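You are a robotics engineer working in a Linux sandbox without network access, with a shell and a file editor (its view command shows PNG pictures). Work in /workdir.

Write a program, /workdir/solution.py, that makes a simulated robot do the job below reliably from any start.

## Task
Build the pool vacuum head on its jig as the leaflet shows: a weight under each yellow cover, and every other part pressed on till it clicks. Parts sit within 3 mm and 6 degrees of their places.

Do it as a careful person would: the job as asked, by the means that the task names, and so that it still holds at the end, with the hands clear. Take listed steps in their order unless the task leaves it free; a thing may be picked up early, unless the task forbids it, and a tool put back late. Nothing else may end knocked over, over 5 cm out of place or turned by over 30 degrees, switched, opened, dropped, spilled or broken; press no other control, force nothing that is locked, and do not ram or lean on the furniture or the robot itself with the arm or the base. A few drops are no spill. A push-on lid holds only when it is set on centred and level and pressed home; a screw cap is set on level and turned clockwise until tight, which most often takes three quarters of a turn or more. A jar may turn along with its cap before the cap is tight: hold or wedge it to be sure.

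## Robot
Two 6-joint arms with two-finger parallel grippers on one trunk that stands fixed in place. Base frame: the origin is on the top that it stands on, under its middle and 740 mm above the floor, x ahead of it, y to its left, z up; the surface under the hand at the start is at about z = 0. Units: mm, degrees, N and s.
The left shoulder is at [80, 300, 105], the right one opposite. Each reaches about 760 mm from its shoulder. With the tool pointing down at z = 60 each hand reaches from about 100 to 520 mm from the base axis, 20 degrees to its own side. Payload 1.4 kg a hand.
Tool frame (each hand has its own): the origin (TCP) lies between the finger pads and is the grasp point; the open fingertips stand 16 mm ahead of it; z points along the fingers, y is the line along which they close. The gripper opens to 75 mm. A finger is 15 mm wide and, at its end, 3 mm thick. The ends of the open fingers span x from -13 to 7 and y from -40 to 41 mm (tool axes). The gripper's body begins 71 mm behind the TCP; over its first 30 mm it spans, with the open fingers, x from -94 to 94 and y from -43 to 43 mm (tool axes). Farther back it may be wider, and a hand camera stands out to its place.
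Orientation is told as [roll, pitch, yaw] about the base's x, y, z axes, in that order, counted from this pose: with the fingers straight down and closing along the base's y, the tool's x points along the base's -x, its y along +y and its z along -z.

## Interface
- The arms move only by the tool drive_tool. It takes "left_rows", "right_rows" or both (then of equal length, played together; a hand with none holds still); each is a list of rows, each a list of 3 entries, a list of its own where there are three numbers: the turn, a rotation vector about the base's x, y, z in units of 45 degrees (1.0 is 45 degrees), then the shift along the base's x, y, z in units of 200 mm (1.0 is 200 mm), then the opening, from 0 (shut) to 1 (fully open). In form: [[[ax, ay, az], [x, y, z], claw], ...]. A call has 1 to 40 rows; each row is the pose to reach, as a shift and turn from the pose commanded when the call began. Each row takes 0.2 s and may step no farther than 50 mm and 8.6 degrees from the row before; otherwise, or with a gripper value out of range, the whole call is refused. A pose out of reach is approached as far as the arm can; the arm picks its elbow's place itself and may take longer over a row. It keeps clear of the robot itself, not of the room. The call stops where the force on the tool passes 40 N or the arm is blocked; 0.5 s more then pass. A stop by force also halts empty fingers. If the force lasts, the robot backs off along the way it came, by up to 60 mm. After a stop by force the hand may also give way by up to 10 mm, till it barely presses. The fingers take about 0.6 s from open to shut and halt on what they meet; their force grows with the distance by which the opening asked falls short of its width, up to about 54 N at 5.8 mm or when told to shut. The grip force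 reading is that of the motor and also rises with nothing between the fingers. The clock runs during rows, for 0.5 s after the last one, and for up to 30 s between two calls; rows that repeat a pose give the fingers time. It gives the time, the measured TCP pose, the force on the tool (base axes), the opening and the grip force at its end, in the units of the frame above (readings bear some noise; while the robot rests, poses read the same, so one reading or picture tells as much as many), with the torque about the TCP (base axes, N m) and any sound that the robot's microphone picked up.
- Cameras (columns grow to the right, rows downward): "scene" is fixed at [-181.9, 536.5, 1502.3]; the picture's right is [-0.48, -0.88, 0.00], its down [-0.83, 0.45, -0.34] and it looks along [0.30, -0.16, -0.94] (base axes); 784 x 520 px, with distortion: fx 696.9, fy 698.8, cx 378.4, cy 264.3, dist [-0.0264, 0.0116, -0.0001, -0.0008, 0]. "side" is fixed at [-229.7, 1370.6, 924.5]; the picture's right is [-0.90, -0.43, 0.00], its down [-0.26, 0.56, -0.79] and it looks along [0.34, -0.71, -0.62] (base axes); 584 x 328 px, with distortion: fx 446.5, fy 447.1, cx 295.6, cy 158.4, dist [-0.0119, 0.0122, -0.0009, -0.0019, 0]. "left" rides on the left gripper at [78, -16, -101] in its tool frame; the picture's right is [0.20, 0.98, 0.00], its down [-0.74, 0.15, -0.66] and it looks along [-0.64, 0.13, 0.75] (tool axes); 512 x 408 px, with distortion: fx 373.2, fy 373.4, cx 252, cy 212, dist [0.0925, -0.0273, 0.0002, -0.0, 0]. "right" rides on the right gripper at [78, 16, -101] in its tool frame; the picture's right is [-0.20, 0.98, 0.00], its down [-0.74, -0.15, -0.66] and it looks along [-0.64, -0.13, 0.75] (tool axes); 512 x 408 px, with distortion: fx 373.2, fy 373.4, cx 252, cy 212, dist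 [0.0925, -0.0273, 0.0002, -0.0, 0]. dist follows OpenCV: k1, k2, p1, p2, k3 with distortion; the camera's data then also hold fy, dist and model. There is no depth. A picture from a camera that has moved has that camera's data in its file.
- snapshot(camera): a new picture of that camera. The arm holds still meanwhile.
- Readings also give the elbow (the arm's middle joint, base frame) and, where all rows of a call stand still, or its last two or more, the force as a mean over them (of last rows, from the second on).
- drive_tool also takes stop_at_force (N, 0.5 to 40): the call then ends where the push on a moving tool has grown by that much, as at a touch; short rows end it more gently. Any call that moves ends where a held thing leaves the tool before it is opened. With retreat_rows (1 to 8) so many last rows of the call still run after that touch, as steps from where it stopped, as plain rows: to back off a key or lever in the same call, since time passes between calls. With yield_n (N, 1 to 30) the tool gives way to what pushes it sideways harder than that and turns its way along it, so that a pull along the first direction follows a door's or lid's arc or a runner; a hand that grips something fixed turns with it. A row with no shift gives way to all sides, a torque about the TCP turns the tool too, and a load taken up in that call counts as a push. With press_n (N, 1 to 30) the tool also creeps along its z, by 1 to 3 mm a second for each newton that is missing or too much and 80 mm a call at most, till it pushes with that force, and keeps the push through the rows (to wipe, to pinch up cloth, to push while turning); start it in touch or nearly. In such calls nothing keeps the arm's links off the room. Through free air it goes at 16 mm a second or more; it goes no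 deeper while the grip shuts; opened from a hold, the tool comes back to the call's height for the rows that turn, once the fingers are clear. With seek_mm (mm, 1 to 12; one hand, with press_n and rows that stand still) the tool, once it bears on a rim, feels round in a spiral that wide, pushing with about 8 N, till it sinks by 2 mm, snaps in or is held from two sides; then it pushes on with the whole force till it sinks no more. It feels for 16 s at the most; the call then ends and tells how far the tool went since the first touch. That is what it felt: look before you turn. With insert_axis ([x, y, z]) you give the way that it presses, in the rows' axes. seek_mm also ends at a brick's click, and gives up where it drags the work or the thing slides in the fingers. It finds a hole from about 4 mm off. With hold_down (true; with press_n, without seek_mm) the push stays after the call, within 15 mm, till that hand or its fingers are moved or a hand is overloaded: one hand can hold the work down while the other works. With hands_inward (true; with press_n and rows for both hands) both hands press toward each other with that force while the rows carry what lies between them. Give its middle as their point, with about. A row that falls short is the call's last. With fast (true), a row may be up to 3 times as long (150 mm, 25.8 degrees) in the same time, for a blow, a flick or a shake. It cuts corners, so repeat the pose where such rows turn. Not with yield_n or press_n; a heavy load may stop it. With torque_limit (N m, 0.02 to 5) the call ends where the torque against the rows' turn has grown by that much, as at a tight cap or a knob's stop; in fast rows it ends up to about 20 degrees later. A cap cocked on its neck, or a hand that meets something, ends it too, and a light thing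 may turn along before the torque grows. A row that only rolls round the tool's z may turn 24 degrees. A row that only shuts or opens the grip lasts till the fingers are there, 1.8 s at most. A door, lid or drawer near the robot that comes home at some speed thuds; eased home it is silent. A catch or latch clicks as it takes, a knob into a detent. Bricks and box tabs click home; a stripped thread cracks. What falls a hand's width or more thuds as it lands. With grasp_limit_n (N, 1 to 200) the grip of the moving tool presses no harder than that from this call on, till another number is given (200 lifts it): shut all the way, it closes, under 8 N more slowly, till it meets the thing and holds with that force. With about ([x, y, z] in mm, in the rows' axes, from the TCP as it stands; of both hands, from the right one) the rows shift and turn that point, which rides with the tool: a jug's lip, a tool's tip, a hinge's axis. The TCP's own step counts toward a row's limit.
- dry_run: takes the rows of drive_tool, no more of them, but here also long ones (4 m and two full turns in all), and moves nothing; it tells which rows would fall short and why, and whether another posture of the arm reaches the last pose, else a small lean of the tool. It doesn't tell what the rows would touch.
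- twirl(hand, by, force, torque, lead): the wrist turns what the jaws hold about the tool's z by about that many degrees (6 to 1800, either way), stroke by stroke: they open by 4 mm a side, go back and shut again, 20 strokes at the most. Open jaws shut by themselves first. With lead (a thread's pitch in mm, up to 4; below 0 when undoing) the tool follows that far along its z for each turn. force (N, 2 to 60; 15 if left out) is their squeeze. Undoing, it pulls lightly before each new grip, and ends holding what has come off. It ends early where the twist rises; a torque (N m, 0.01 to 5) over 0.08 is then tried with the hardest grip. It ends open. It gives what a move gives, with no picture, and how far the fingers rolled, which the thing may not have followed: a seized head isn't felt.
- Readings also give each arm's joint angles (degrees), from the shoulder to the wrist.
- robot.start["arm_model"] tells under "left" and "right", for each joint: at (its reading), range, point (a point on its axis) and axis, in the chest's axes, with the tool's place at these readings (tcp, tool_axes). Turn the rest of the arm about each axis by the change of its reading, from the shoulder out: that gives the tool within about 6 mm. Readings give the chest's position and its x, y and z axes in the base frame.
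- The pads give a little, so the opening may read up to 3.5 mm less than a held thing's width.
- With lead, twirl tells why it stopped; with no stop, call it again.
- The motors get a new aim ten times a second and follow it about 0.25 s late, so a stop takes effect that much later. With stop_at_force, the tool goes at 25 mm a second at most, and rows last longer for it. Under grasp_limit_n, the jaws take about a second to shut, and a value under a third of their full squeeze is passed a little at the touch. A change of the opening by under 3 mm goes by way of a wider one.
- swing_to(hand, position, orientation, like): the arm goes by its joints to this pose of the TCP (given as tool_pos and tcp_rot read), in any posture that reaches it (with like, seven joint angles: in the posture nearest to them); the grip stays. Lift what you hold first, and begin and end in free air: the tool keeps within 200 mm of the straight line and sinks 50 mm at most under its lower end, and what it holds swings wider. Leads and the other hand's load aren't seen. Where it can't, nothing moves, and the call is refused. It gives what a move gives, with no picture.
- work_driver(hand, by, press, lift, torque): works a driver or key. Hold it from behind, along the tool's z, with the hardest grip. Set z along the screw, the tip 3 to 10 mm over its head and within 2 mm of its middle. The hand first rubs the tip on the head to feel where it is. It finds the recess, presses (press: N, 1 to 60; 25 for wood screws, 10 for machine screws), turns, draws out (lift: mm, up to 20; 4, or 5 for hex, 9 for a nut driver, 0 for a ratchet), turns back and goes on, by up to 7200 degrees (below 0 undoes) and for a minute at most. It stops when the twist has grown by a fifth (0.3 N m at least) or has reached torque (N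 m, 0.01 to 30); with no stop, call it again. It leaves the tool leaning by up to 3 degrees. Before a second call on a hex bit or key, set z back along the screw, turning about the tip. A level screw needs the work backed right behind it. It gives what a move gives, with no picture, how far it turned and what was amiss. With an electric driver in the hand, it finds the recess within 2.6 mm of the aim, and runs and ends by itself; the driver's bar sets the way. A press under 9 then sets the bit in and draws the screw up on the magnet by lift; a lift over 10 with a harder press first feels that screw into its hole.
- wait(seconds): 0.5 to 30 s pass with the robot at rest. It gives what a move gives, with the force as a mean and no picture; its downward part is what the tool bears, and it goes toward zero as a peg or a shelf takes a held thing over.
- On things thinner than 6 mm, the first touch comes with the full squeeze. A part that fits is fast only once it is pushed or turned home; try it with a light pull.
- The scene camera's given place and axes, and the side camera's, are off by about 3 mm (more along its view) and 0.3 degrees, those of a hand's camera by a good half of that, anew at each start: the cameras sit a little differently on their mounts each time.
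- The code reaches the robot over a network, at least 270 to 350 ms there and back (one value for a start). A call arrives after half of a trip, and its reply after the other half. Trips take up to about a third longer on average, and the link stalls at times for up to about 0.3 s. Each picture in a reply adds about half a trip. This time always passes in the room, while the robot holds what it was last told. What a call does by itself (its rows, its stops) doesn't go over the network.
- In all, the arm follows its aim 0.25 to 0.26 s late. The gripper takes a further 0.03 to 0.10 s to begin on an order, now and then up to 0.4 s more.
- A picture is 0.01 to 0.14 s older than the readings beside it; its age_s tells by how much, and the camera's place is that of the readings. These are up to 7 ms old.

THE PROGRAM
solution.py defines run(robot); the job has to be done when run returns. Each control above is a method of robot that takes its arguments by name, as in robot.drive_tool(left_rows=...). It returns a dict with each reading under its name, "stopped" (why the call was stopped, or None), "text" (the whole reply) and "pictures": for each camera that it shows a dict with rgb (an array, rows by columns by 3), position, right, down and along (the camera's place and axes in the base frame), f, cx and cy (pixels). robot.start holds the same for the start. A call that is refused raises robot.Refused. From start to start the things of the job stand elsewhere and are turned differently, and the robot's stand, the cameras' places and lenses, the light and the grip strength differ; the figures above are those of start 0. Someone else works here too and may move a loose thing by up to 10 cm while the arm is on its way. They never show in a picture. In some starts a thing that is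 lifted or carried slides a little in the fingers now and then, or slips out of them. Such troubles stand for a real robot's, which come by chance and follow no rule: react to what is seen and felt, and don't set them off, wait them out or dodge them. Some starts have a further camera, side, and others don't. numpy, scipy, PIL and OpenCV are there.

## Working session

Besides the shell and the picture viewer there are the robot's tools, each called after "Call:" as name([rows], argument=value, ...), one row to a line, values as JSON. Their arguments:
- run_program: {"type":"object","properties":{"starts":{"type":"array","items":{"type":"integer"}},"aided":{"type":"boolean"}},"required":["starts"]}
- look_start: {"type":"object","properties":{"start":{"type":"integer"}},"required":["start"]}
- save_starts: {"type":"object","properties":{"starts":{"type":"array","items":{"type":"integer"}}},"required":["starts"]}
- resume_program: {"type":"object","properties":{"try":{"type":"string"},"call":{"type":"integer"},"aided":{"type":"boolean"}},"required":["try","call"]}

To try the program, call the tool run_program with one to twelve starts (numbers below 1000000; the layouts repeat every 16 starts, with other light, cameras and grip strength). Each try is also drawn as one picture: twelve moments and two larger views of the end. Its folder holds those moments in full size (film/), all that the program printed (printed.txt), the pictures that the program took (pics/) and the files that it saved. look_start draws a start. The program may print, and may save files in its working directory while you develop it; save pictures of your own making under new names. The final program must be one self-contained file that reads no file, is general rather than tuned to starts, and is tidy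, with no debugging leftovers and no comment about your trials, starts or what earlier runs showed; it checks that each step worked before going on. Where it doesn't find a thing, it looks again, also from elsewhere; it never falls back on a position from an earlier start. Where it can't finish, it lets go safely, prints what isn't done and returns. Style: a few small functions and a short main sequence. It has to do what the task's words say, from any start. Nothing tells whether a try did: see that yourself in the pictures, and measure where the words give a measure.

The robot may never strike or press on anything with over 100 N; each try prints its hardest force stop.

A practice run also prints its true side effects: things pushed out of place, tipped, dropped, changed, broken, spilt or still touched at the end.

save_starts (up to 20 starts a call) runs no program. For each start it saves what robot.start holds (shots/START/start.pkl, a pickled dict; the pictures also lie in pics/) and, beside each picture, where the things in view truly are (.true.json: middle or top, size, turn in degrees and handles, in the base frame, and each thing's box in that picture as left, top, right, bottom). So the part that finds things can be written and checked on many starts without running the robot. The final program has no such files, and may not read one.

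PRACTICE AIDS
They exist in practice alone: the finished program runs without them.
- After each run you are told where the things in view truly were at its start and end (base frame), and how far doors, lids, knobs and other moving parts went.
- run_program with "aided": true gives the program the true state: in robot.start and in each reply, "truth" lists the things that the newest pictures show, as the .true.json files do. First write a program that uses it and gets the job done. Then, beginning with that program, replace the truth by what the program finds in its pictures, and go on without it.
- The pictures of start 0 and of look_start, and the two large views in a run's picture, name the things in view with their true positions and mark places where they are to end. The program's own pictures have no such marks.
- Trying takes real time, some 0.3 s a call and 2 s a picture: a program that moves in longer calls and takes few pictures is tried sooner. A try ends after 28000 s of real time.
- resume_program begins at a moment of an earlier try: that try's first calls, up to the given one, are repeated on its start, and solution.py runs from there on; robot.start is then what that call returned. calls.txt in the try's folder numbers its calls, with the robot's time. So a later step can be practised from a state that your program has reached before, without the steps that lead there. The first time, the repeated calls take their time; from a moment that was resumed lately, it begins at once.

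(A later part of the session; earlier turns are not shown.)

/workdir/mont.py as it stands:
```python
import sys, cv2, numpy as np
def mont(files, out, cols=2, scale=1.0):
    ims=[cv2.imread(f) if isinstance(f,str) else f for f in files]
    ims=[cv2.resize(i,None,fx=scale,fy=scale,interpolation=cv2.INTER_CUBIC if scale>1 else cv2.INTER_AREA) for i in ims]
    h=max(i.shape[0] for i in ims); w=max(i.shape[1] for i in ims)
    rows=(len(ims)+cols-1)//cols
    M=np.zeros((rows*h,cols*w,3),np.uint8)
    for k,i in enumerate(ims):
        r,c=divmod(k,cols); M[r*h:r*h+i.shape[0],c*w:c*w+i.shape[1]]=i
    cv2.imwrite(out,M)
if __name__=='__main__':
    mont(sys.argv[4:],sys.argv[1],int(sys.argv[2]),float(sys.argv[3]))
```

Call:
look_start(start=3)

```text
time: 0.0
left_tool_pos: [70.1, 571.2, 131.4]
left_tcp_rot: [0.3, 0.1, 0.2]
left_ft_force: [0.0, 0.5, -0.2]
left_torque: [0.01, 0.02, 0.0]
left_finger_gap: 75.1
left_grip_force: 0.0
left_joint angles: [-78.6, 0.7, 0.0, 102.5, 76.5, 90.1, -78.4]
left_elbow: [64.5, 321.8, 369.3]
right_tool_pos: [398.8, -297.8, 131.0]
right_tcp_rot: [0.2, -0.2, -0.1]
right_ft_force: [0.3, -0.2, -0.1]
right_torque: [0.01, -0.04, 0.02]
right_finger_gap: 75.0
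right_grip_force: 0.1
right_joint angles: [0.2, 24.9, 0.0, 72.8, 82.1, 89.8, 0.3]
right_elbow: [191.1, -299.5, 344.4]
chest position: [-0.1, 0.1, 105.1]
chest axes: [[1.0, 0.0, 0.0], [0.0, 1.0, 0.0], [0.0, 0.0, 1.0]]
pictures: runs/002_start3/pics/000_scene.png, runs/002_start3/pics/000_right.png, runs/002_start3/pics/000_left.png, runs/002_start3/pics/000_side.png
```

```bash
cd /workdir; python3 mont.py v/a.png 4 0.75 shots/{0,1,2,3,4,5,6,7,8,9,10,11,12,13,14,15}/pics/000_left.png; python3 -c "
import cv2
i=cv2.imread('shots/3/pics/000_scene.png')[0:300,180:560]
cv2.imwrite('v/b.png',cv2.resize(i,None,fx=4,fy=4,interpolation=cv2.INTER_CUBIC))"
```

```text
(no output)
```

View /workdir/v/a.png

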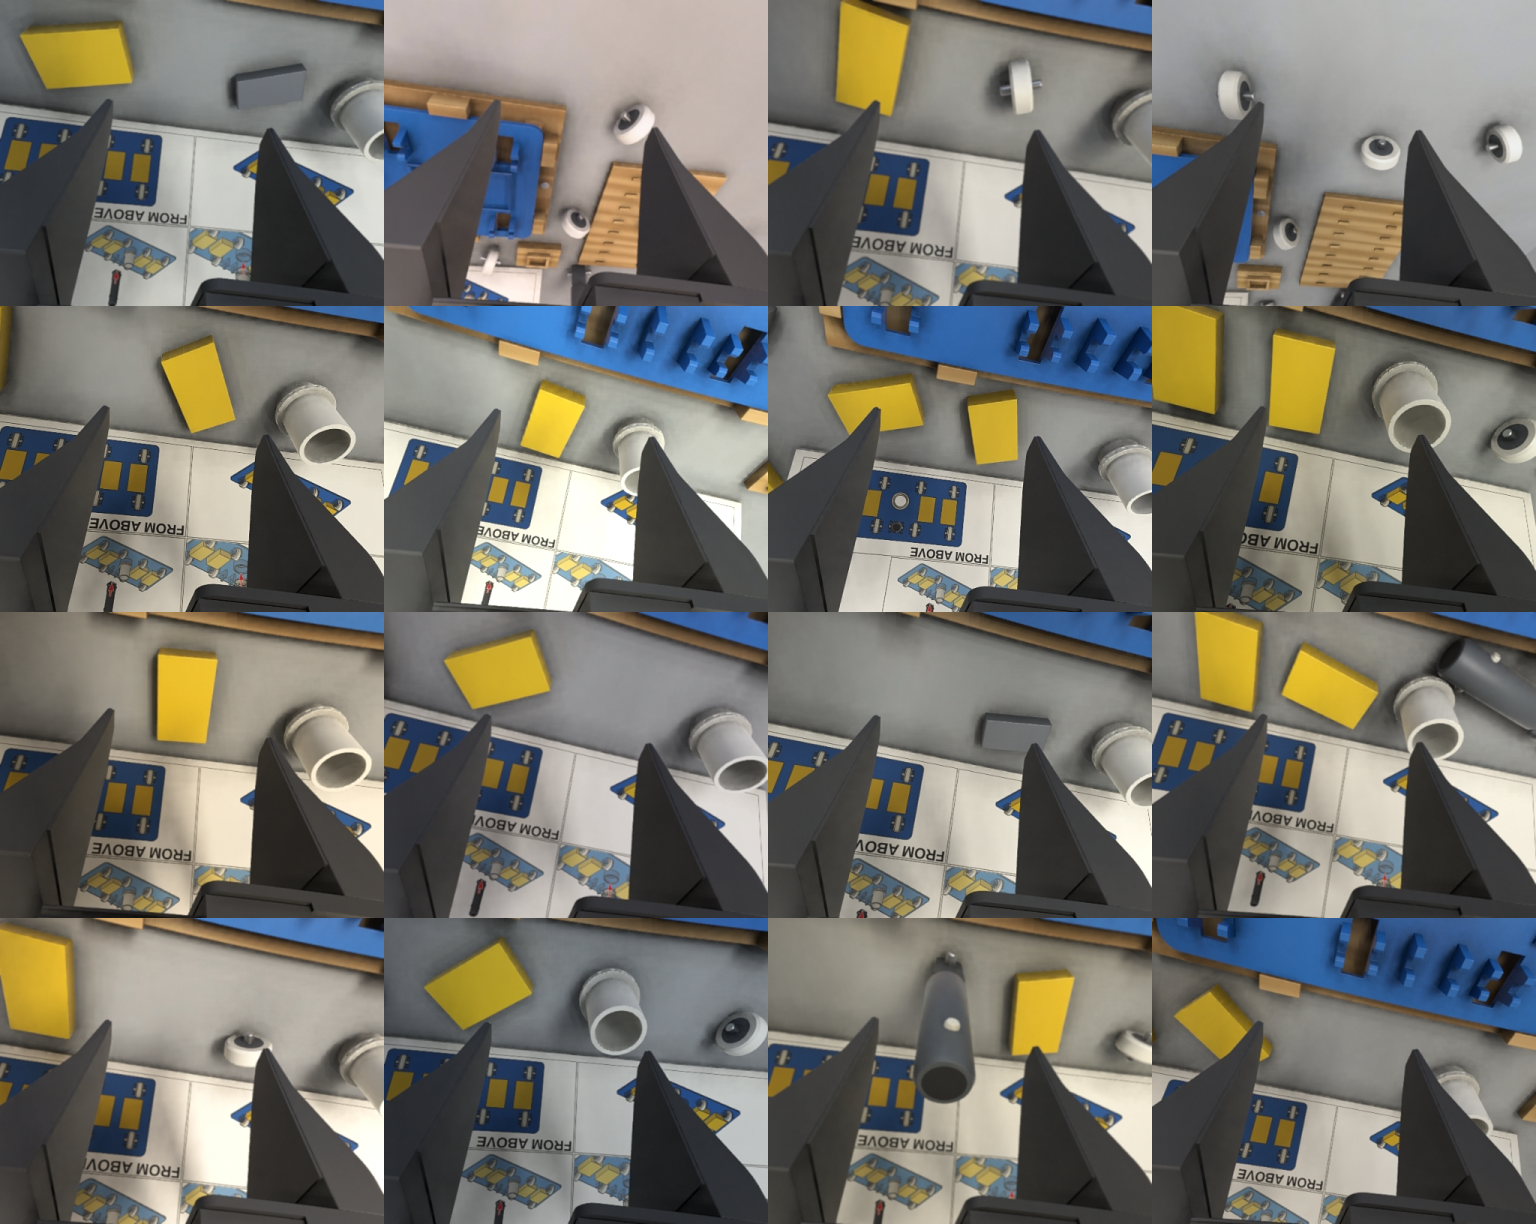

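View /workdir/v/b.png

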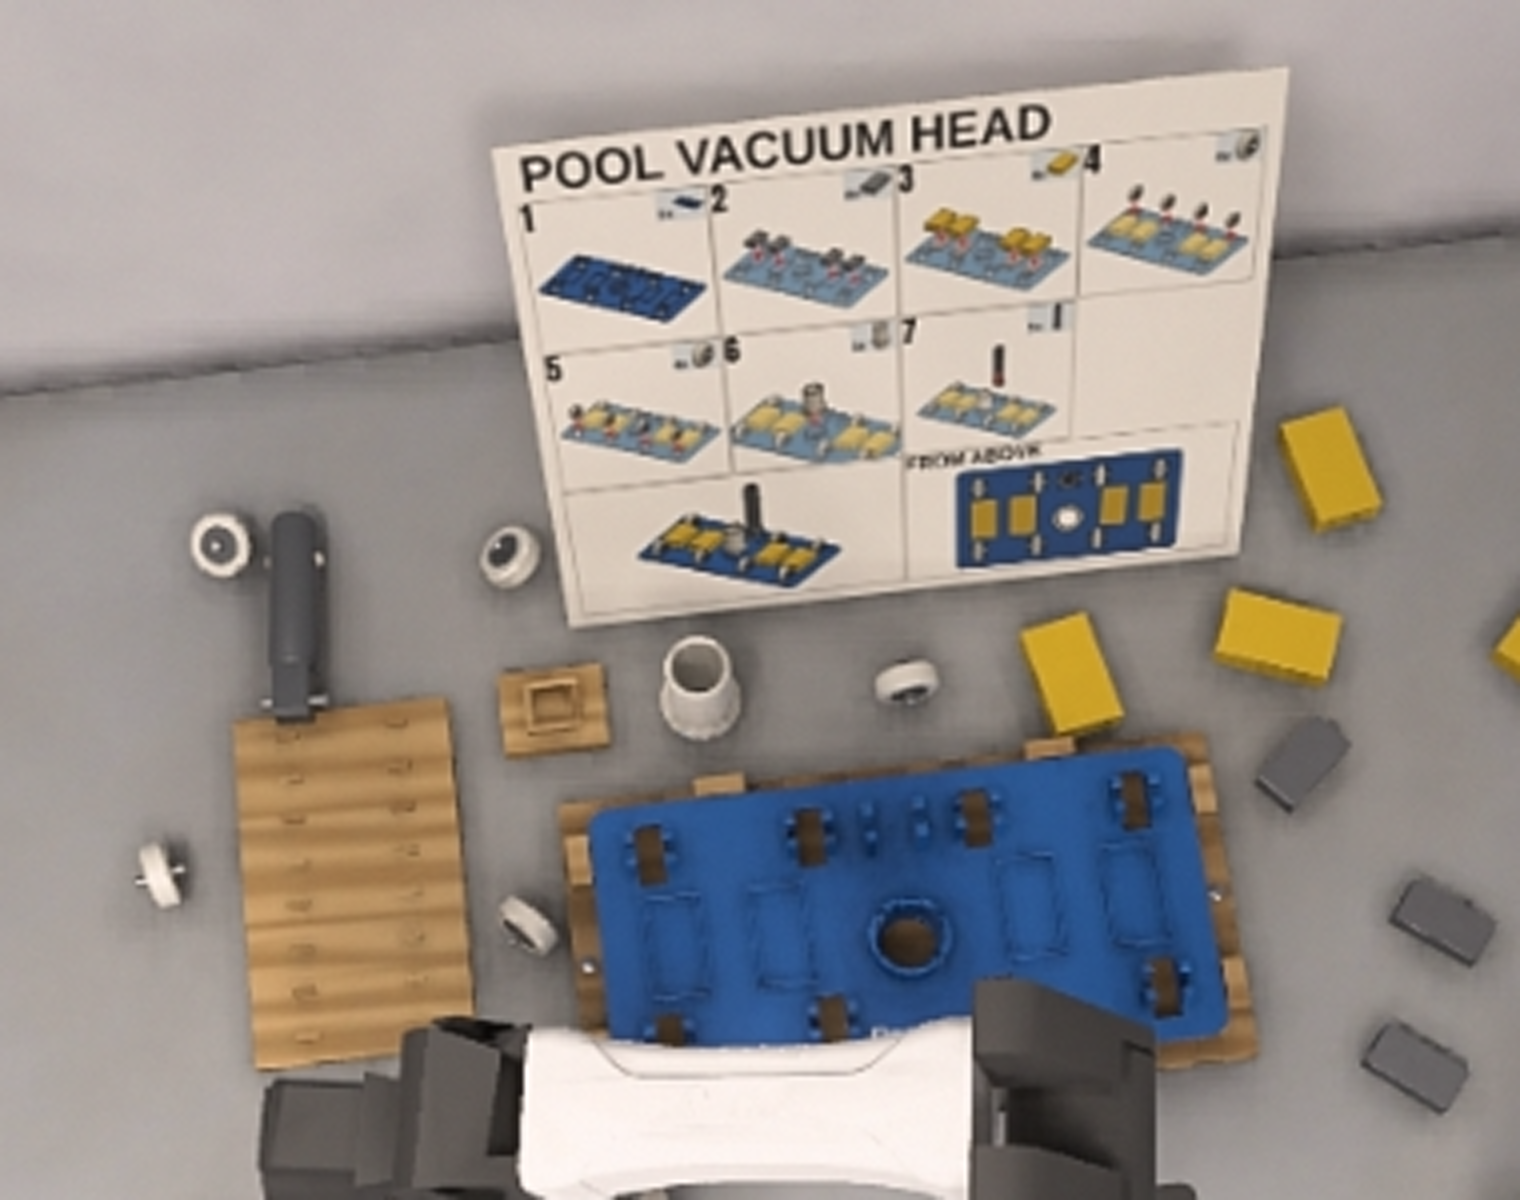

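```bash
cd /workdir; cat > solution.py <<'E'
import os, sys, pickle, time
import numpy as np
from scipy.spatial.transform import Rotation as Rot
R0=np.diag([-1.,1,-1])
def rpy(r): return Rot.from_euler('xyz',r,degrees=True).as_matrix()@R0
class Arm:
    def __init__(s,robot,side):
        s.robot,s.side=robot,side; s.last=robot.start
        s.p=np.array(robot.start[side+'_tool_pos']); s.R=rpy(robot.start[side+'_tcp_rot']); s.claw=1
    def go(s,p,R,claw=None,step=40,**kw):
        if claw is not None: s.claw=claw
        d=np.array(p,float)-s.p; w=Rot.from_matrix(R@s.R.T).as_rotvec(degrees=True)
        n=int(max(1,np.ceil(np.linalg.norm(d)/step),np.ceil(np.linalg.norm(w)/8)))
        rows=[[(w*k/n/45).tolist(),(d*k/n/200).tolist(),s.claw] for k in range(1,n+1)]
        r=s.robot.drive_tool(**{s.side+'_rows':rows},**kw); s.p=np.array(p,float); s.R=R; s.last=r
        print('go',np.round(p),r['stopped'],r[s.side+'_tool_pos'],r[s.side+'_tcp_rot'],r[s.side+'_ft_force'],list(r.get('pictures',{})),r['time'])
        return r
def run(robot):
    print(os.getcwd(),os.path.exists('/workdir/mont.py'),os.cpu_count(),[a for a in dir(robot) if not a.startswith('_')])
    L=Arm(robot,'left'); log=[]
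    def snap(c='left'):
        t=time.time(); r=robot.snapshot(camera=c); log.append(r); print('snap',c,len(log),time.time()-t)
        return r
    r=L.go([330,300,220],rpy([0,0,0])); print(r['text']); print(r.keys())
    print(snap()['text'])
    L.go([330,330,250],rpy([0,-30,0])); snap()
    L.go([250,330,200],rpy([0,35,0])); snap()
    L.go([290,420,130],rpy([0,35,0])); snap()
    L.go([290,330,100],rpy([0,35,0])); snap()
    L.go([300,330,75],rpy([0,0,0])); snap()
    L.go([300,450,70],rpy([0,0,0])); snap()
    L.go([240,400,70],rpy([0,0,0])); snap()
    L.go([300,400,90],rpy([0,0,80])); snap()
    L.go([330,360,70],rpy([0,0,80])); snap()
    L.go([240,450,70],rpy([0,0,80])); snap()
    L.go([380,450,100],rpy([0,0,0])); snap()
    L.go([380,560,100],rpy([0,0,20])); snap()
    L.go([250,640,90],rpy([0,0,60])); snap()
    L.go([330,700,130],rpy([0,-15,50])); snap()
    L.go([150,660,70],rpy([0,0,70])); snap()
    L.go([100,500,250],rpy([0,0,70])); snap('scene'); snap('side')
    pickle.dump(log,open('log.pkl','wb'))
E
```

```text
(no output)
```

Call:
run_program(starts=[0], aided=true)

```text
start 0: the program ran to its end; ended at 40 s after 35 calls; force stops 3, the hardest at 58 N; side effects: none; picture: runs/003_start0/film.png
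truly, at the start (base frame, mm): steel weight middle [122.0, -33.0, 7.0], turned 170.0 degrees; steel weight middle [115.0, 117.0, 7.0], turned 19.0 degrees; steel weight middle [427.0, 374.0, 7.0], turned 18.0 degrees; steel weight middle [306.0, 102.0, 7.0], turned -47.0 degrees; vacuum wheel middle [539.0, 642.0, 18.0], turned -67.0 degrees; vacuum wheel middle [241.0, 810.0, 18.0], turned -53.0 degrees; vacuum wheel middle [103.0, 664.0, 18.0], turned -173.0 degrees; vacuum wheel middle [265.0, 674.0, 27.0], turned -44.0 degrees; vacuum wheel middle [383.0, 773.0, 14.0], turned 55.0 degrees; vacuum wheel middle [282.0, 795.0, 14.0], turned -85.0 degrees; vacuum wheel middle [254.0, 577.0, 18.0], turned -129.0 degrees; vacuum wheel middle [169.0, 713.0, 18.0], turned -120.0 degrees; weight cover middle [423.0, 219.0, 9.0], turned 14.0 degrees; weight cover middle [369.0, -34.0, 9.0], turned 77.0 degrees; weight cover middle [407.0, 90.0, 9.0], turned 133.0 degrees; weight cover middle [510.0, -51.0, 9.0], turned -112.0 degrees
truly, at the end (base frame, mm): steel weight middle [122.0, -33.0, 7.0], turned 170.0 degrees; steel weight middle [115.0, 117.0, 7.0], turned 19.0 degrees; steel weight middle [427.0, 374.0, 7.0], turned 18.0 degrees; steel weight middle [306.0, 102.0, 7.0], turned -47.0 degrees; vacuum wheel middle [539.0, 642.0, 18.0], turned -67.0 degrees; vacuum wheel middle [241.0, 810.0, 18.0], turned -53.0 degrees; vacuum wheel middle [103.0, 664.0, 18.0], turned -173.0 degrees; vacuum wheel middle [265.0, 674.0, 27.0], turned -44.0 degrees; vacuum wheel middle [383.0, 773.0, 14.0], turned 55.0 degrees; vacuum wheel middle [282.0, 795.0, 14.0], turned -85.0 degrees; vacuum wheel middle [254.0, 577.0, 18.0], turned -129.0 degrees; vacuum wheel middle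 [169.0, 713.0, 18.0], turned -120.0 degrees; weight cover middle [423.0, 219.0, 9.0], turned 14.0 degrees; weight cover middle [369.0, -34.0, 9.0], turned 77.0 degrees; weight cover middle [407.0, 90.0, 9.0], turned 133.0 degrees; weight cover middle [510.0, -51.0, 9.0], turned -112.0 degrees
l's z of", 'chest position', 'chest axes', 'truth', 'pictures'])
snap left 1 0.9055423736572266
taken
go [330 330 250] None [371.2, 329.1, 193.5] [0.1, -29.9, 0.4] [3.0, 0.0, 2.9] [] 3.3
snap left 2 0.8377456665039062
go [250 330 200] None [332.4, 327.7, 168.4] [-0.4, 1.2, 0.1] [-1.0, 0.1, 0.3] [] 5.7
snap left 3 0.9776997566223145
go [290 420 130] None [370.9, 417.5, 98.1] [-0.4, 1.3, 0.3] [-5.7, -1.7, -0.8] [] 7.9
snap left 4 0.8309316635131836
go [290 330 100] None [372.0, 329.5, 67.9] [-0.3, 1.4, 0.0] [1.1, 0.6, 0.9] [] 9.9
snap left 5 0.9972670078277588
go [300 330  75] None [381.8, 329.1, 43.8] [-0.2, -33.4, 0.3] [4.0, 0.6, 0.6] [] 12.2
snap left 6 0.9390168190002441
go [300 450  70] None [381.4, 448.7, 37.6] [-0.3, -33.5, 0.5] [-2.5, -2.2, 0.9] [] 14.4
snap left 7 0.8014788627624512
go [240 400  70] None [329.2, 406.0, 41.0] [1.5, -35.1, -0.4] [4.7, 4.6, 0.9] [] 16.2
snap left 8 0.9549052715301514
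go [300 400  90] stopped in row 9 (left hand): the force on the tool passed its limit at 48 N (the readings are from after the stop); the commanded pose is now the measured one [307.9, 404.8, 51.7] [16.9, -21.0, 27.4] [-1.2, 5.6, 5.2] [] 19.4
snap left 9 1.069025993347168
go [330 360  70] stopped in row 2 (left hand): the force on the tool passed its limit at 47 N (the readings are from after the stop); the commanded pose is now the measured one [312.2, 404.6, 53.2] [21.7, -18.6, 20.6] [-6.5, 3.1, 4.5] [] 21.2
snap left 10 0.9470577239990234
go [240 450  70] stopped in row 4 (left hand): the force on the tool passed its limit at 58 N (the readings are from after the stop); the commanded pose is now the measured one [276.8, 408.6, 46.4] [-7.3, -22.1, 31.2] [-1.6, -0.7, -0.3] [] 23.5
snap left 11 0.9358773231506348
go [380 450 100] None [411.9, 418.7, 76.2] [-3.6, -22.2, -50.1] [-4.2, -3.4, -2.2] [] 27.1
snap left 12 1.0867011547088623
go [380 560 100] None [412.2, 528.6, 75.5] [-3.6, -22.3, -30.3] [-6.4, -5.7, -2.6] [] 29.1
snap left 13 0.8407371044158936
go [250 640  90] None [282.7, 607.8, 65.0] [-3.6, -22.4, 9.5] [2.7, 6.1, 1.3] [] 31.4
snap left 14 0.8809094429016113
go [330 700 130] None [361.6, 669.3, 105.6] [9.8, -31.1, -6.2] [-4.5, -7.0, -2.2] [] 33.4
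snap left 15 0.8726341724395752
go [150 660  70] None [184.3, 629.4, 45.8] [-3.9, -22.6, 20.1] [2.0, 4.0, 0.5] [] 35.8
snap left 16 0.7773749828338623
go [100 500 250] None [137.1, 482.2, 209.1] [-3.6, -22.3, 20.1] [0.1, 2.0, 1.9] [] 38.5
snap scene 17 1.197784423828125
snap side 18 0.7284910678863525
```

```bash
cd /workdir; ls runs/003_start0 runs/003_start0/pics | head -70; head -c 3500 runs/003_start0/printed.txt; cat runs/003_start0/calls.txt | head -5
```

```text
runs/003_start0:
calls.txt
film
film.png
log.pkl
pics
printed.txt
solution.py

runs/003_start0/pics:
000_left.json
000_left.png
000_right.json
000_right.png
000_scene.json
000_scene.png
000_side.json
000_side.png
002_left.json
002_left.png
004_left.json
004_left.png
007_left.json
007_left.png
009_left.json
009_left.png
011_left.json
011_left.png
014_left.json
014_left.png
016_left.json
016_left.png
018_left.json
018_left.png
021_left.json
021_left.png
023_left.json
023_left.png
025_left.json
025_left.png
028_left.json
028_left.png
030_left.json
030_left.png
032_left.json
032_left.png
035_left.json
035_left.png
037_left.json
037_left.png
039_scene.json
039_scene.png
040_side.json
040_side.png
/workdir/runs/003_start0 True 2 ['Refused', 'start']
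go [330 300 220] None [371.8, 298.8, 162.8] [-0.1, 0.4, 0.3] [0.9, -0.6, -1.1] [] 1.2
time: 1.2
left_tool_pos: [371.8, 298.8, 162.8]
left_tcp_rot: [-0.1, 0.4, 0.3]
left_ft_force: [0.9, -0.6, -1.1]
left_torque: [-0.04, -0.02, 0.0]
left_finger_gap: 74.8
left_grip_force: 0.0
left_joint angles: [0.1, 20.0, 0.0, 72.4, 88.0, 89.9, 0.3]
left_elbow: [168.0, 299.6, 352.8]
left hand out of reach, approached as far as the arm can: row 2 (row 2: joint 4 at its end (1 is at the shoulder); short by 33.0 mm and 0.0 degrees)
right_tool_pos: [397.2, -297.7, 131.3]
right_tcp_rot: [0.1, 0.2, -0.5]
right_ft_force: [0.2, 0.5, 0.1]
right_torque: [-0.02, 0.0, 0.04]
right_finger_gap: 75.1
right_grip_force: 0.0
right_joint angles: [0.2, 24.9, 0.0, 72.7, 82.5, 89.9, 0.7]
right_elbow: [190.0, -300.5, 341.3]
left joints allow a turn about the tool's z of: [120.0, -120.0]
chest position: [-0.1, 0.2, 105.0]
chest axes: [[1.0, 0.0, 0.0], [0.0, 1.0, 0.0], [0.0, 0.0, 1.0]]
dict_keys(['stopped', 'text', 'time', 'left_tool_pos', 'left_tcp_rot', 'left_ft_force', 'left_torque', 'left_finger_gap', 'left_grip_force', 'left_joint angles', 'left_elbow', 'left hand out of reach, approached as far as the arm can', 'right_tool_pos', 'right_tcp_rot', 'right_ft_force', 'right_torque', 'right_finger_gap', 'right_grip_force', 'right_joint angles', 'right_elbow', "left joints allow a turn about the tool's z of", 'chest position', 'chest axes', 'truth', 'pictures'])
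snap left 1 0.9055423736572266
taken
go [330 330 250] None [371.2, 329.1, 193.5] [0.1, -29.9, 0.4] [3.0, 0.0, 2.9] [] 3.3
snap left 2 0.8377456665039062
go [250 330 200] None [332.4, 327.7, 168.4] [-0.4, 1.2, 0.1] [-1.0, 0.1, 0.3] [] 5.7
snap left 3 0.9776997566223145
go [290 420 130] None [370.9, 417.5, 98.1] [-0.4, 1.3, 0.3] [-5.7, -1.7, -0.8] [] 7.9
snap left 4 0.8309316635131836
go [290 330 100] None [372.0, 329.5, 67.9] [-0.3, 1.4, 0.0] [1.1, 0.6, 0.9] [] 9.9
snap left 5 0.9972670078277588
go [300 330  75] None [381.8, 329.1, 43.8] [-0.2, -33.4, 0.3] [4.0, 0.6, 0.6] [] 12.2
snap left 6 0.9390168190002441
go [300 450  70] None [381.4, 448.7, 37.6] [-0.3, -33.5, 0.5] [-2.5, -2.2, 0.9] [] 14.4
snap left 7 0.8014788627624512
go [240 400  70] None [329.2, 406.0, 41.0] [1.5, -35.1, -0.4] [4.7, 4.6, 0.9] [] 16.2
snap left 8 0.9549052715301514
go [300 400  90] stopped in row 9 (left hand): the force on the tool passed its limit at 48 N (the readings are from after the stop); the commanded pose is now the measured one [307.9, 404.8, 51.7] [16.9, -21.0, 27.4] [-1.2, 5.6, 5.2] [] 19.4
snap left 9 1.069025993347168
go [330 360  70] stopped in row 2 (left hand): the force on the tool passed its limit at 47 N (the readings are from after the stop); the commanded pose is now the measured one [312.2, 404.6, 53.2] [21.7, -18.6, 20.6] [-6.5, 3.1, 4.5] [] 21.2
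snap left 10 0.9470577239990234
go [240 450  70] stopped in row 4 (left hand): the force on the tool passed its limit at 58 N (the readings are from after the stop); the commanded pose is now the measured one [276.8, 408.6, 46.4] [-7.3, -22.1, 31.2] [-1.6, -0.7, -0.3] [] 23.5
snap left 11 0.9358773231506348
go [380 450 100] None [411.9, 418.7, 76.2] [-3.6, -22.2, -50.1] [-4.2, -3.4, -2.2] [] 27.1
snap left 12 1.0867011547088623
go [380 560 100] None [412.2, 528.6, 75.5] [-3.6, -22.3, -30.3] [-6.4, -5.7, -2.6] [] 29.1
snap left 13 0.8407371044158936
go [250 640  90] None [282.7, 607.8, 65.0] [-3.6, -22.4, 9.5] [2.7, 6.1, 1.3] [] 31 1.2 s drive_tool
2 1.5 s snapshot
3 3.3 s drive_tool
4 3.7 s snapshot
5 5.7 s drive_tool
```

```bash
cd /workdir; python3 mont.py v/a.png 3 1 runs/003_start0/pics/0{02,04,07,09,11,14,16,18,21}_left.png;  python3 mont.py v/b.png 3 1 runs/003_start0/pics/0{23,25,28,30,32,35,37}_left.png runs/003_start0/pics/040_side.png
```

```text
(no output)
```

View /workdir/v/a.png

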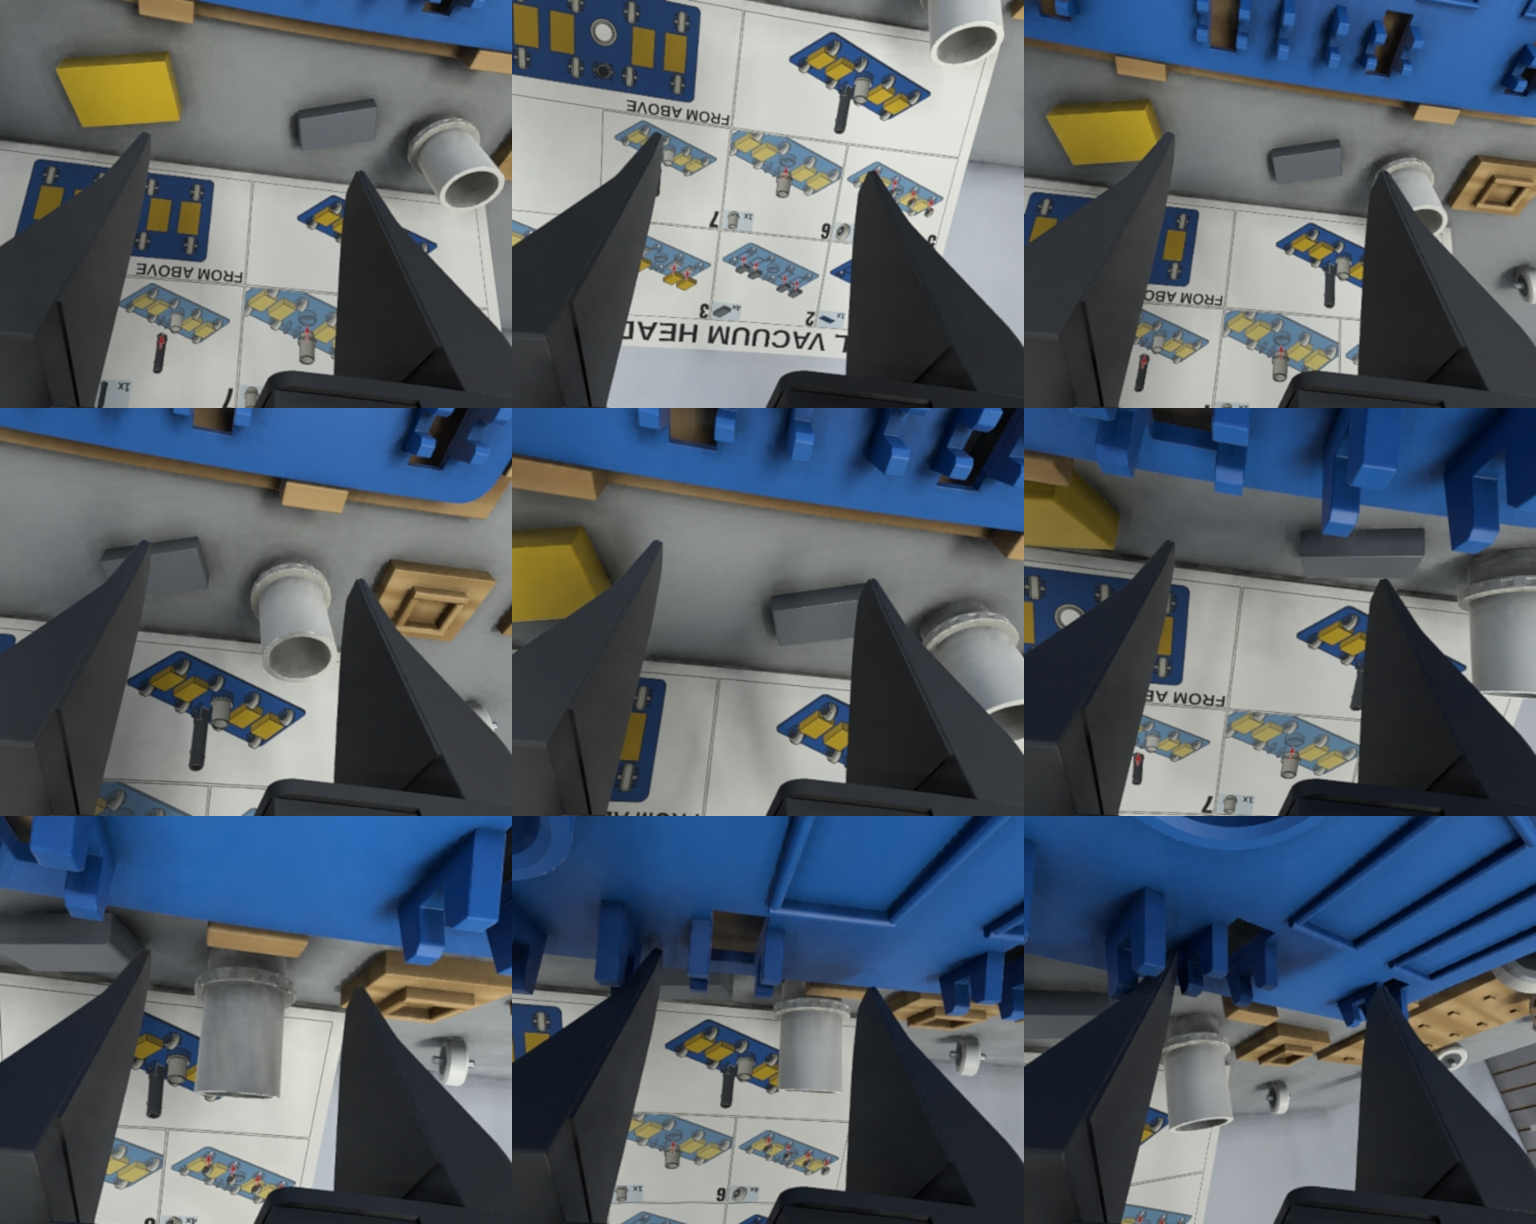

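View /workdir/runs/003_start0/film.png

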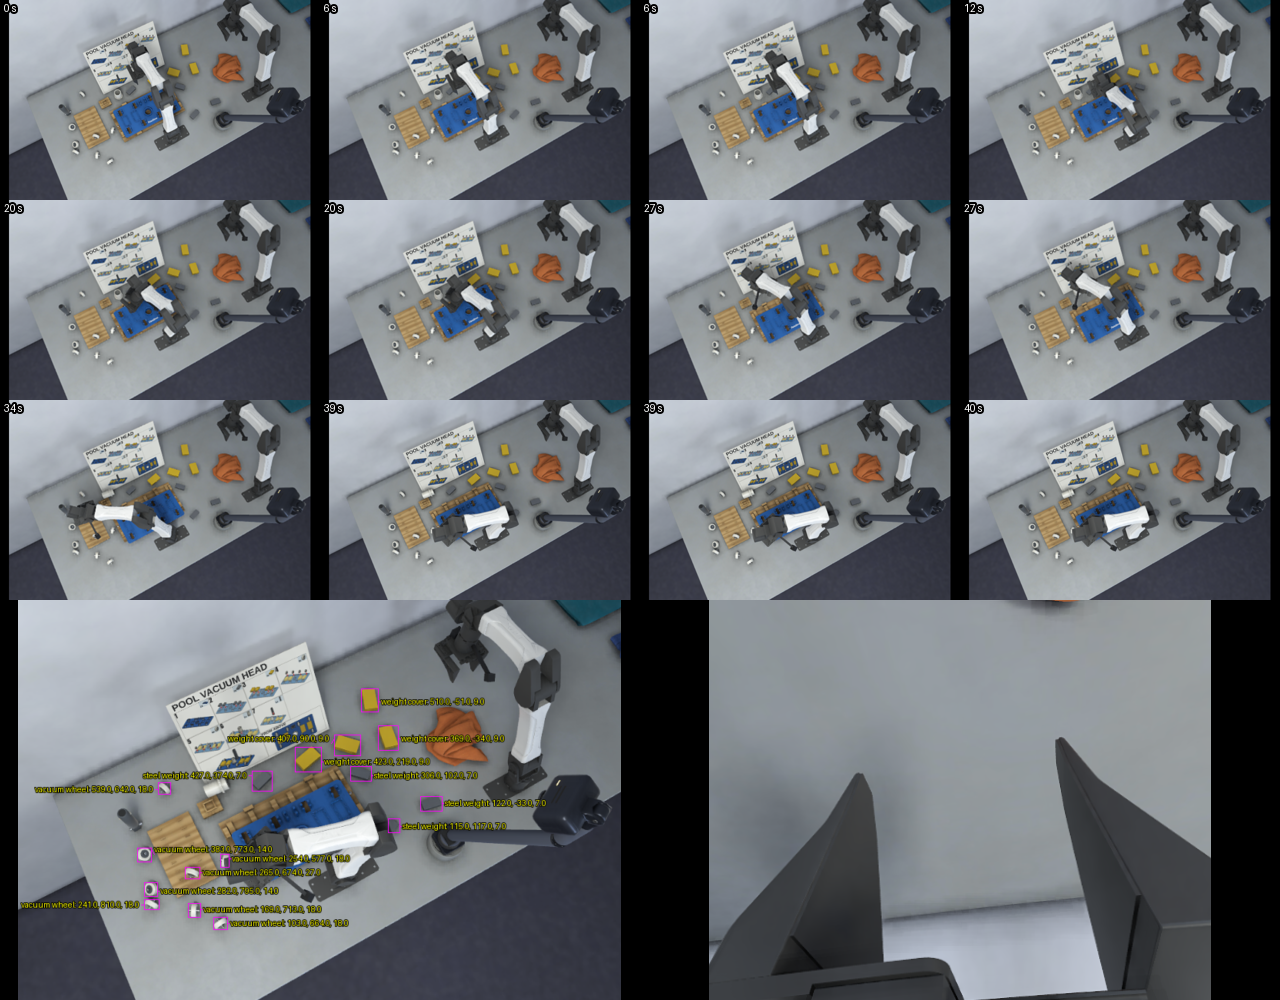

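```bash
cd /workdir; cat > t1.py <<'E'
import pickle, numpy as np,re
from scipy.spatial.transform import Rotation as Rot
np.set_printoptions(precision=2,suppress=True,linewidth=150)
R0=np.diag([-1.,1,-1])
for s in [0,1,3]:
    d=pickle.load(open(f'shots/{s}/start.pkl','rb'))
    for side in ['left','right']:
        m=d['arm_model'][side]
        def fk(q):
            R=np.eye(3);t=np.zeros(3); P=[];A=[]
            for i in range(7):
                P.append(R@np.array(m['point'][i])+t); A.append(R@np.array(m['axis'][i]))
                if i==2: continue
                a=np.array(m['axis'][i]);p=np.array(m['point'][i]);Q=Rot.from_rotvec(a/np.linalg.norm(a)*np.radians(q[i]-m['at'][i])).as_matrix()
                t=t+R@(p-Q@p);R=R@Q
            return R@np.array(m['tcp'])+t+[0,0,105],R@np.array(m['tool_axes']).T,np.array(P)+[0,0,105],np.array(A)
        p,R,P,A=fk([0,0,0,90,90,90,0]); print(s,side,p,R.ravel());print(np.c_[P,A])
        if side=='right' : break
log=pickle.load(open('runs/003_start0/log.pkl','rb'))
print(log[0].keys()); print(log[0]['pictures']['left'].keys())
d=pickle.load(open(f'shots/0/start.pkl','rb'));m=d['arm_model']['left']
print(fk([0.1, 20.0, 0.0, 72.4, 88.0, 89.9, 0.3])[0])
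print(log[3]['truth'])
E
python3 t1.py
```

```text
0 left [281.03 300.02 188.76] [-1.  0.  0.  0.  1.  0. -0.  0. -1.]
[[ 60.   300.    64.1    0.     0.    -1.  ]
 [ 80.   299.97 105.     0.     1.     0.  ]
 [ 80.   299.97 105.     0.     0.     0.  ]
 [ 79.97 299.99 369.     0.     1.    -0.  ]
 [325.02 299.91 429.05   0.     1.    -0.  ]
 [364.49 299.95 355.09   1.    -0.     0.  ]
 [325.01 299.98 319.74  -0.    -0.     1.  ]]
0 right [ 280.98 -299.96  188.73] [-1. -0. -0. -0.  1.  0.  0.  0. -1.]
[[  60.   -300.     64.1     0.      0.      1.  ]
 [  80.   -299.98  105.      0.      1.      0.  ]
 [  80.   -299.98  105.      0.      0.      0.  ]
 [  80.02 -300.03  369.01    0.      1.     -0.  ]
 [ 325.01 -300.03  429.06    0.      1.      0.  ]
 [ 364.52 -299.99  354.97   -1.      0.      0.  ]
 [ 325.02 -300.    319.76   -0.      0.     -1.  ]]
1 left [281.   300.02 188.75] [-1. -0. -0. -0.  1. -0.  0. -0. -1.]
[[ 60.   300.    64.1    0.     0.    -1.  ]
 [ 79.96 300.   105.     0.     1.     0.  ]
 [ 79.96 300.   105.     0.     0.     0.  ]
 [ 80.   299.97 369.05   0.     1.    -0.  ]
 [325.03 300.02 428.98   0.     1.    -0.  ]
 [364.48 299.97 354.97   1.    -0.    -0.  ]
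 [325.03 300.01 319.68   0.     0.     1.  ]]
1 right [ 281.02 -300.01  188.7 ] [-1.  0. -0.  0.  1. -0.  0. -0. -1.]
[[  60.   -300.     64.1     0.      0.      1.  ]
 [  80.   -299.98  105.      0.      1.      0.  ]
 [  80.   -299.98  105.      0.      0.      0.  ]
 [  79.98 -300.    368.97    0.      1.      0.  ]
 [ 325.04 -299.96  429.04    0.      1.     -0.  ]
 [ 364.55 -300.01  354.98   -1.      0.      0.  ]
 [ 325.02 -299.99  319.73   -0.     -0.     -1.  ]]
3 left [280.98 300.01 188.7 ] [-1. -0. -0. -0.  1.  0.  0.  0. -1.]
[[ 60.   300.    64.1    0.     0.    -1.  ]
 [ 80.   299.95 105.     0.     1.     0.  ]
 [ 80.   299.95 105.     0.     0.     0.  ]
 [ 80.03 300.   369.02   0.     1.    -0.  ]
 [324.98 299.94 429.06   0.     1.    -0.  ]
 [364.47 300.03 355.06   1.    -0.    -0.  ]
 [325.   299.98 319.76   0.    -0.     1.  ]]
3 right [ 280.96 -300.03  188.69] [-1.  0. -0.  0.  1. -0. -0. -0. -1.]
[[  60.   -300.     64.1     0.      0.      1.  ]
 [  80.   -299.98  105.      0.      1.      0.  ]
 [  80.   -299.98  105.      0.      0.      0.  ]
 [  80.03 -300.02  369.01    0.      1.     -0.  ]
 [ 325.03 -300.03  429.02    0.      1.     -0.  ]
 [ 364.53 -299.99  355.06   -1.      0.      0.  ]
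 [ 324.99 -300.04  319.72   -0.     -0.     -1.  ]]
dict_keys(['stopped', 'text', 'taken', 'truth', 'pictures'])
dict_keys(['position', 'right', 'down', 'along', 'f', 'cx', 'cy', 'fy', 'dist', 'model', 'age_s', 'rgb'])
[371.95 298.95 162.85]
[{'name': 'steel weight', 'centre': [122.0, -33.0, 7.0], 'size': [28.0, 56.0, 14.0], 'yaw': 170.0, 'tilt': 0, 'foot_top_z': [0.0, 14.0]}, {'name': 'steel weight', 'centre': [115.0, 117.0, 7.0], 'size': [28.0, 56.0, 14.0], 'yaw': 19.0, 'tilt': 0, 'foot_top_z': [0.0, 14.0]}, {'name': 'steel weight', 'centre': [427.0, 374.0, 7.0], 'size': [28.0, 56.0, 14.0], 'yaw': 18.0, 'tilt': 0, 'foot_top_z': [0.0, 14.0]}, {'name': 'steel weight', 'centre': [306.0, 102.0, 7.0], 'size': [28.0, 56.0, 14.0], 'yaw': -47.0, 'tilt': 0, 'foot_top_z': [0.0, 14.0]}, {'name': 'vacuum wheel', 'centre': [539.0, 642.0, 18.0], 'size': [30.0, 38.0, 38.0], 'yaw': -67.0, 'tilt': 10, 'foot_top_z': [-4.0, 41.0]}, {'name': 'vacuum wheel', 'centre': [241.0, 810.0, 18.0], 'size': [30.0, 38.0, 38.0], 'yaw': -53.0, 'tilt': 10, 'foot_top_z': [-4.0, 41.0]}, {'name': 'vacuum wheel', 'centre': [103.0, 664.0, 18.0], 'size': [30.0, 38.0, 38.0], 'yaw': -173.0, 'tilt': 10, 'foot_top_z': [-4.0, 41.0]}, {'name': 'vacuum wheel', 'centre': [265.0, 674.0, 27.0], 'size': [30.0, 38.0, 38.0], 'yaw': -44.0, 'tilt': 10, 'foot_top_z': [5.0, 50.0]}, {'name': 'vacuum wheel', 'centre': [383.0, 773.0, 14.0], 'size': [30.0, 38.0, 38.0], 'yaw': 55.0, 'tilt': 63, 'foot_top_z': [-11.0, 40.0]}, {'name': 'vacuum wheel', 'centre': [282.0, 795.0, 14.0], 'size': [30.0, 38.0, 38.0], 'yaw': -85.0, 'tilt': 120, 'foot_top_z': [-11.0, 39.0]}, {'name': 'vacuum wheel', 'centre': [254.0, 577.0, 18.0], 'size': [30.0, 38.0, 38.0], 'yaw': -129.0, 'tilt': 10, 'foot_top_z': [-4.0, 41.0]}, {'name': 'vacuum wheel', 'centre':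 [169.0, 713.0, 18.0], 'size': [30.0, 38.0, 38.0], 'yaw': -120.0, 'tilt': 10, 'foot_top_z': [-4.0, 41.0]}, {'name': 'weight cover', 'centre': [423.0, 219.0, 9.0], 'size': [42.0, 70.0, 18.0], 'yaw': 14.0, 'tilt': 0, 'foot_top_z': [0.0, 18.0]}, {'name': 'weight cover', 'centre': [369.0, -34.0, 9.0], 'size': [42.0, 70.0, 18.0], 'yaw': 77.0, 'tilt': 0, 'foot_top_z': [0.0, 18.0]}, {'name': 'weight cover', 'centre': [407.0, 90.0, 9.0], 'size': [42.0, 70.0, 18.0], 'yaw': 133.0, 'tilt': 0, 'foot_top_z': [0.0, 18.0]}, {'name': 'weight cover', 'centre': [510.0, -51.0, 9.0], 'size': [42.0, 70.0, 18.0], 'yaw': -112.0, 'tilt': 0, 'foot_top_z': [0.0, 18.0]}]
```

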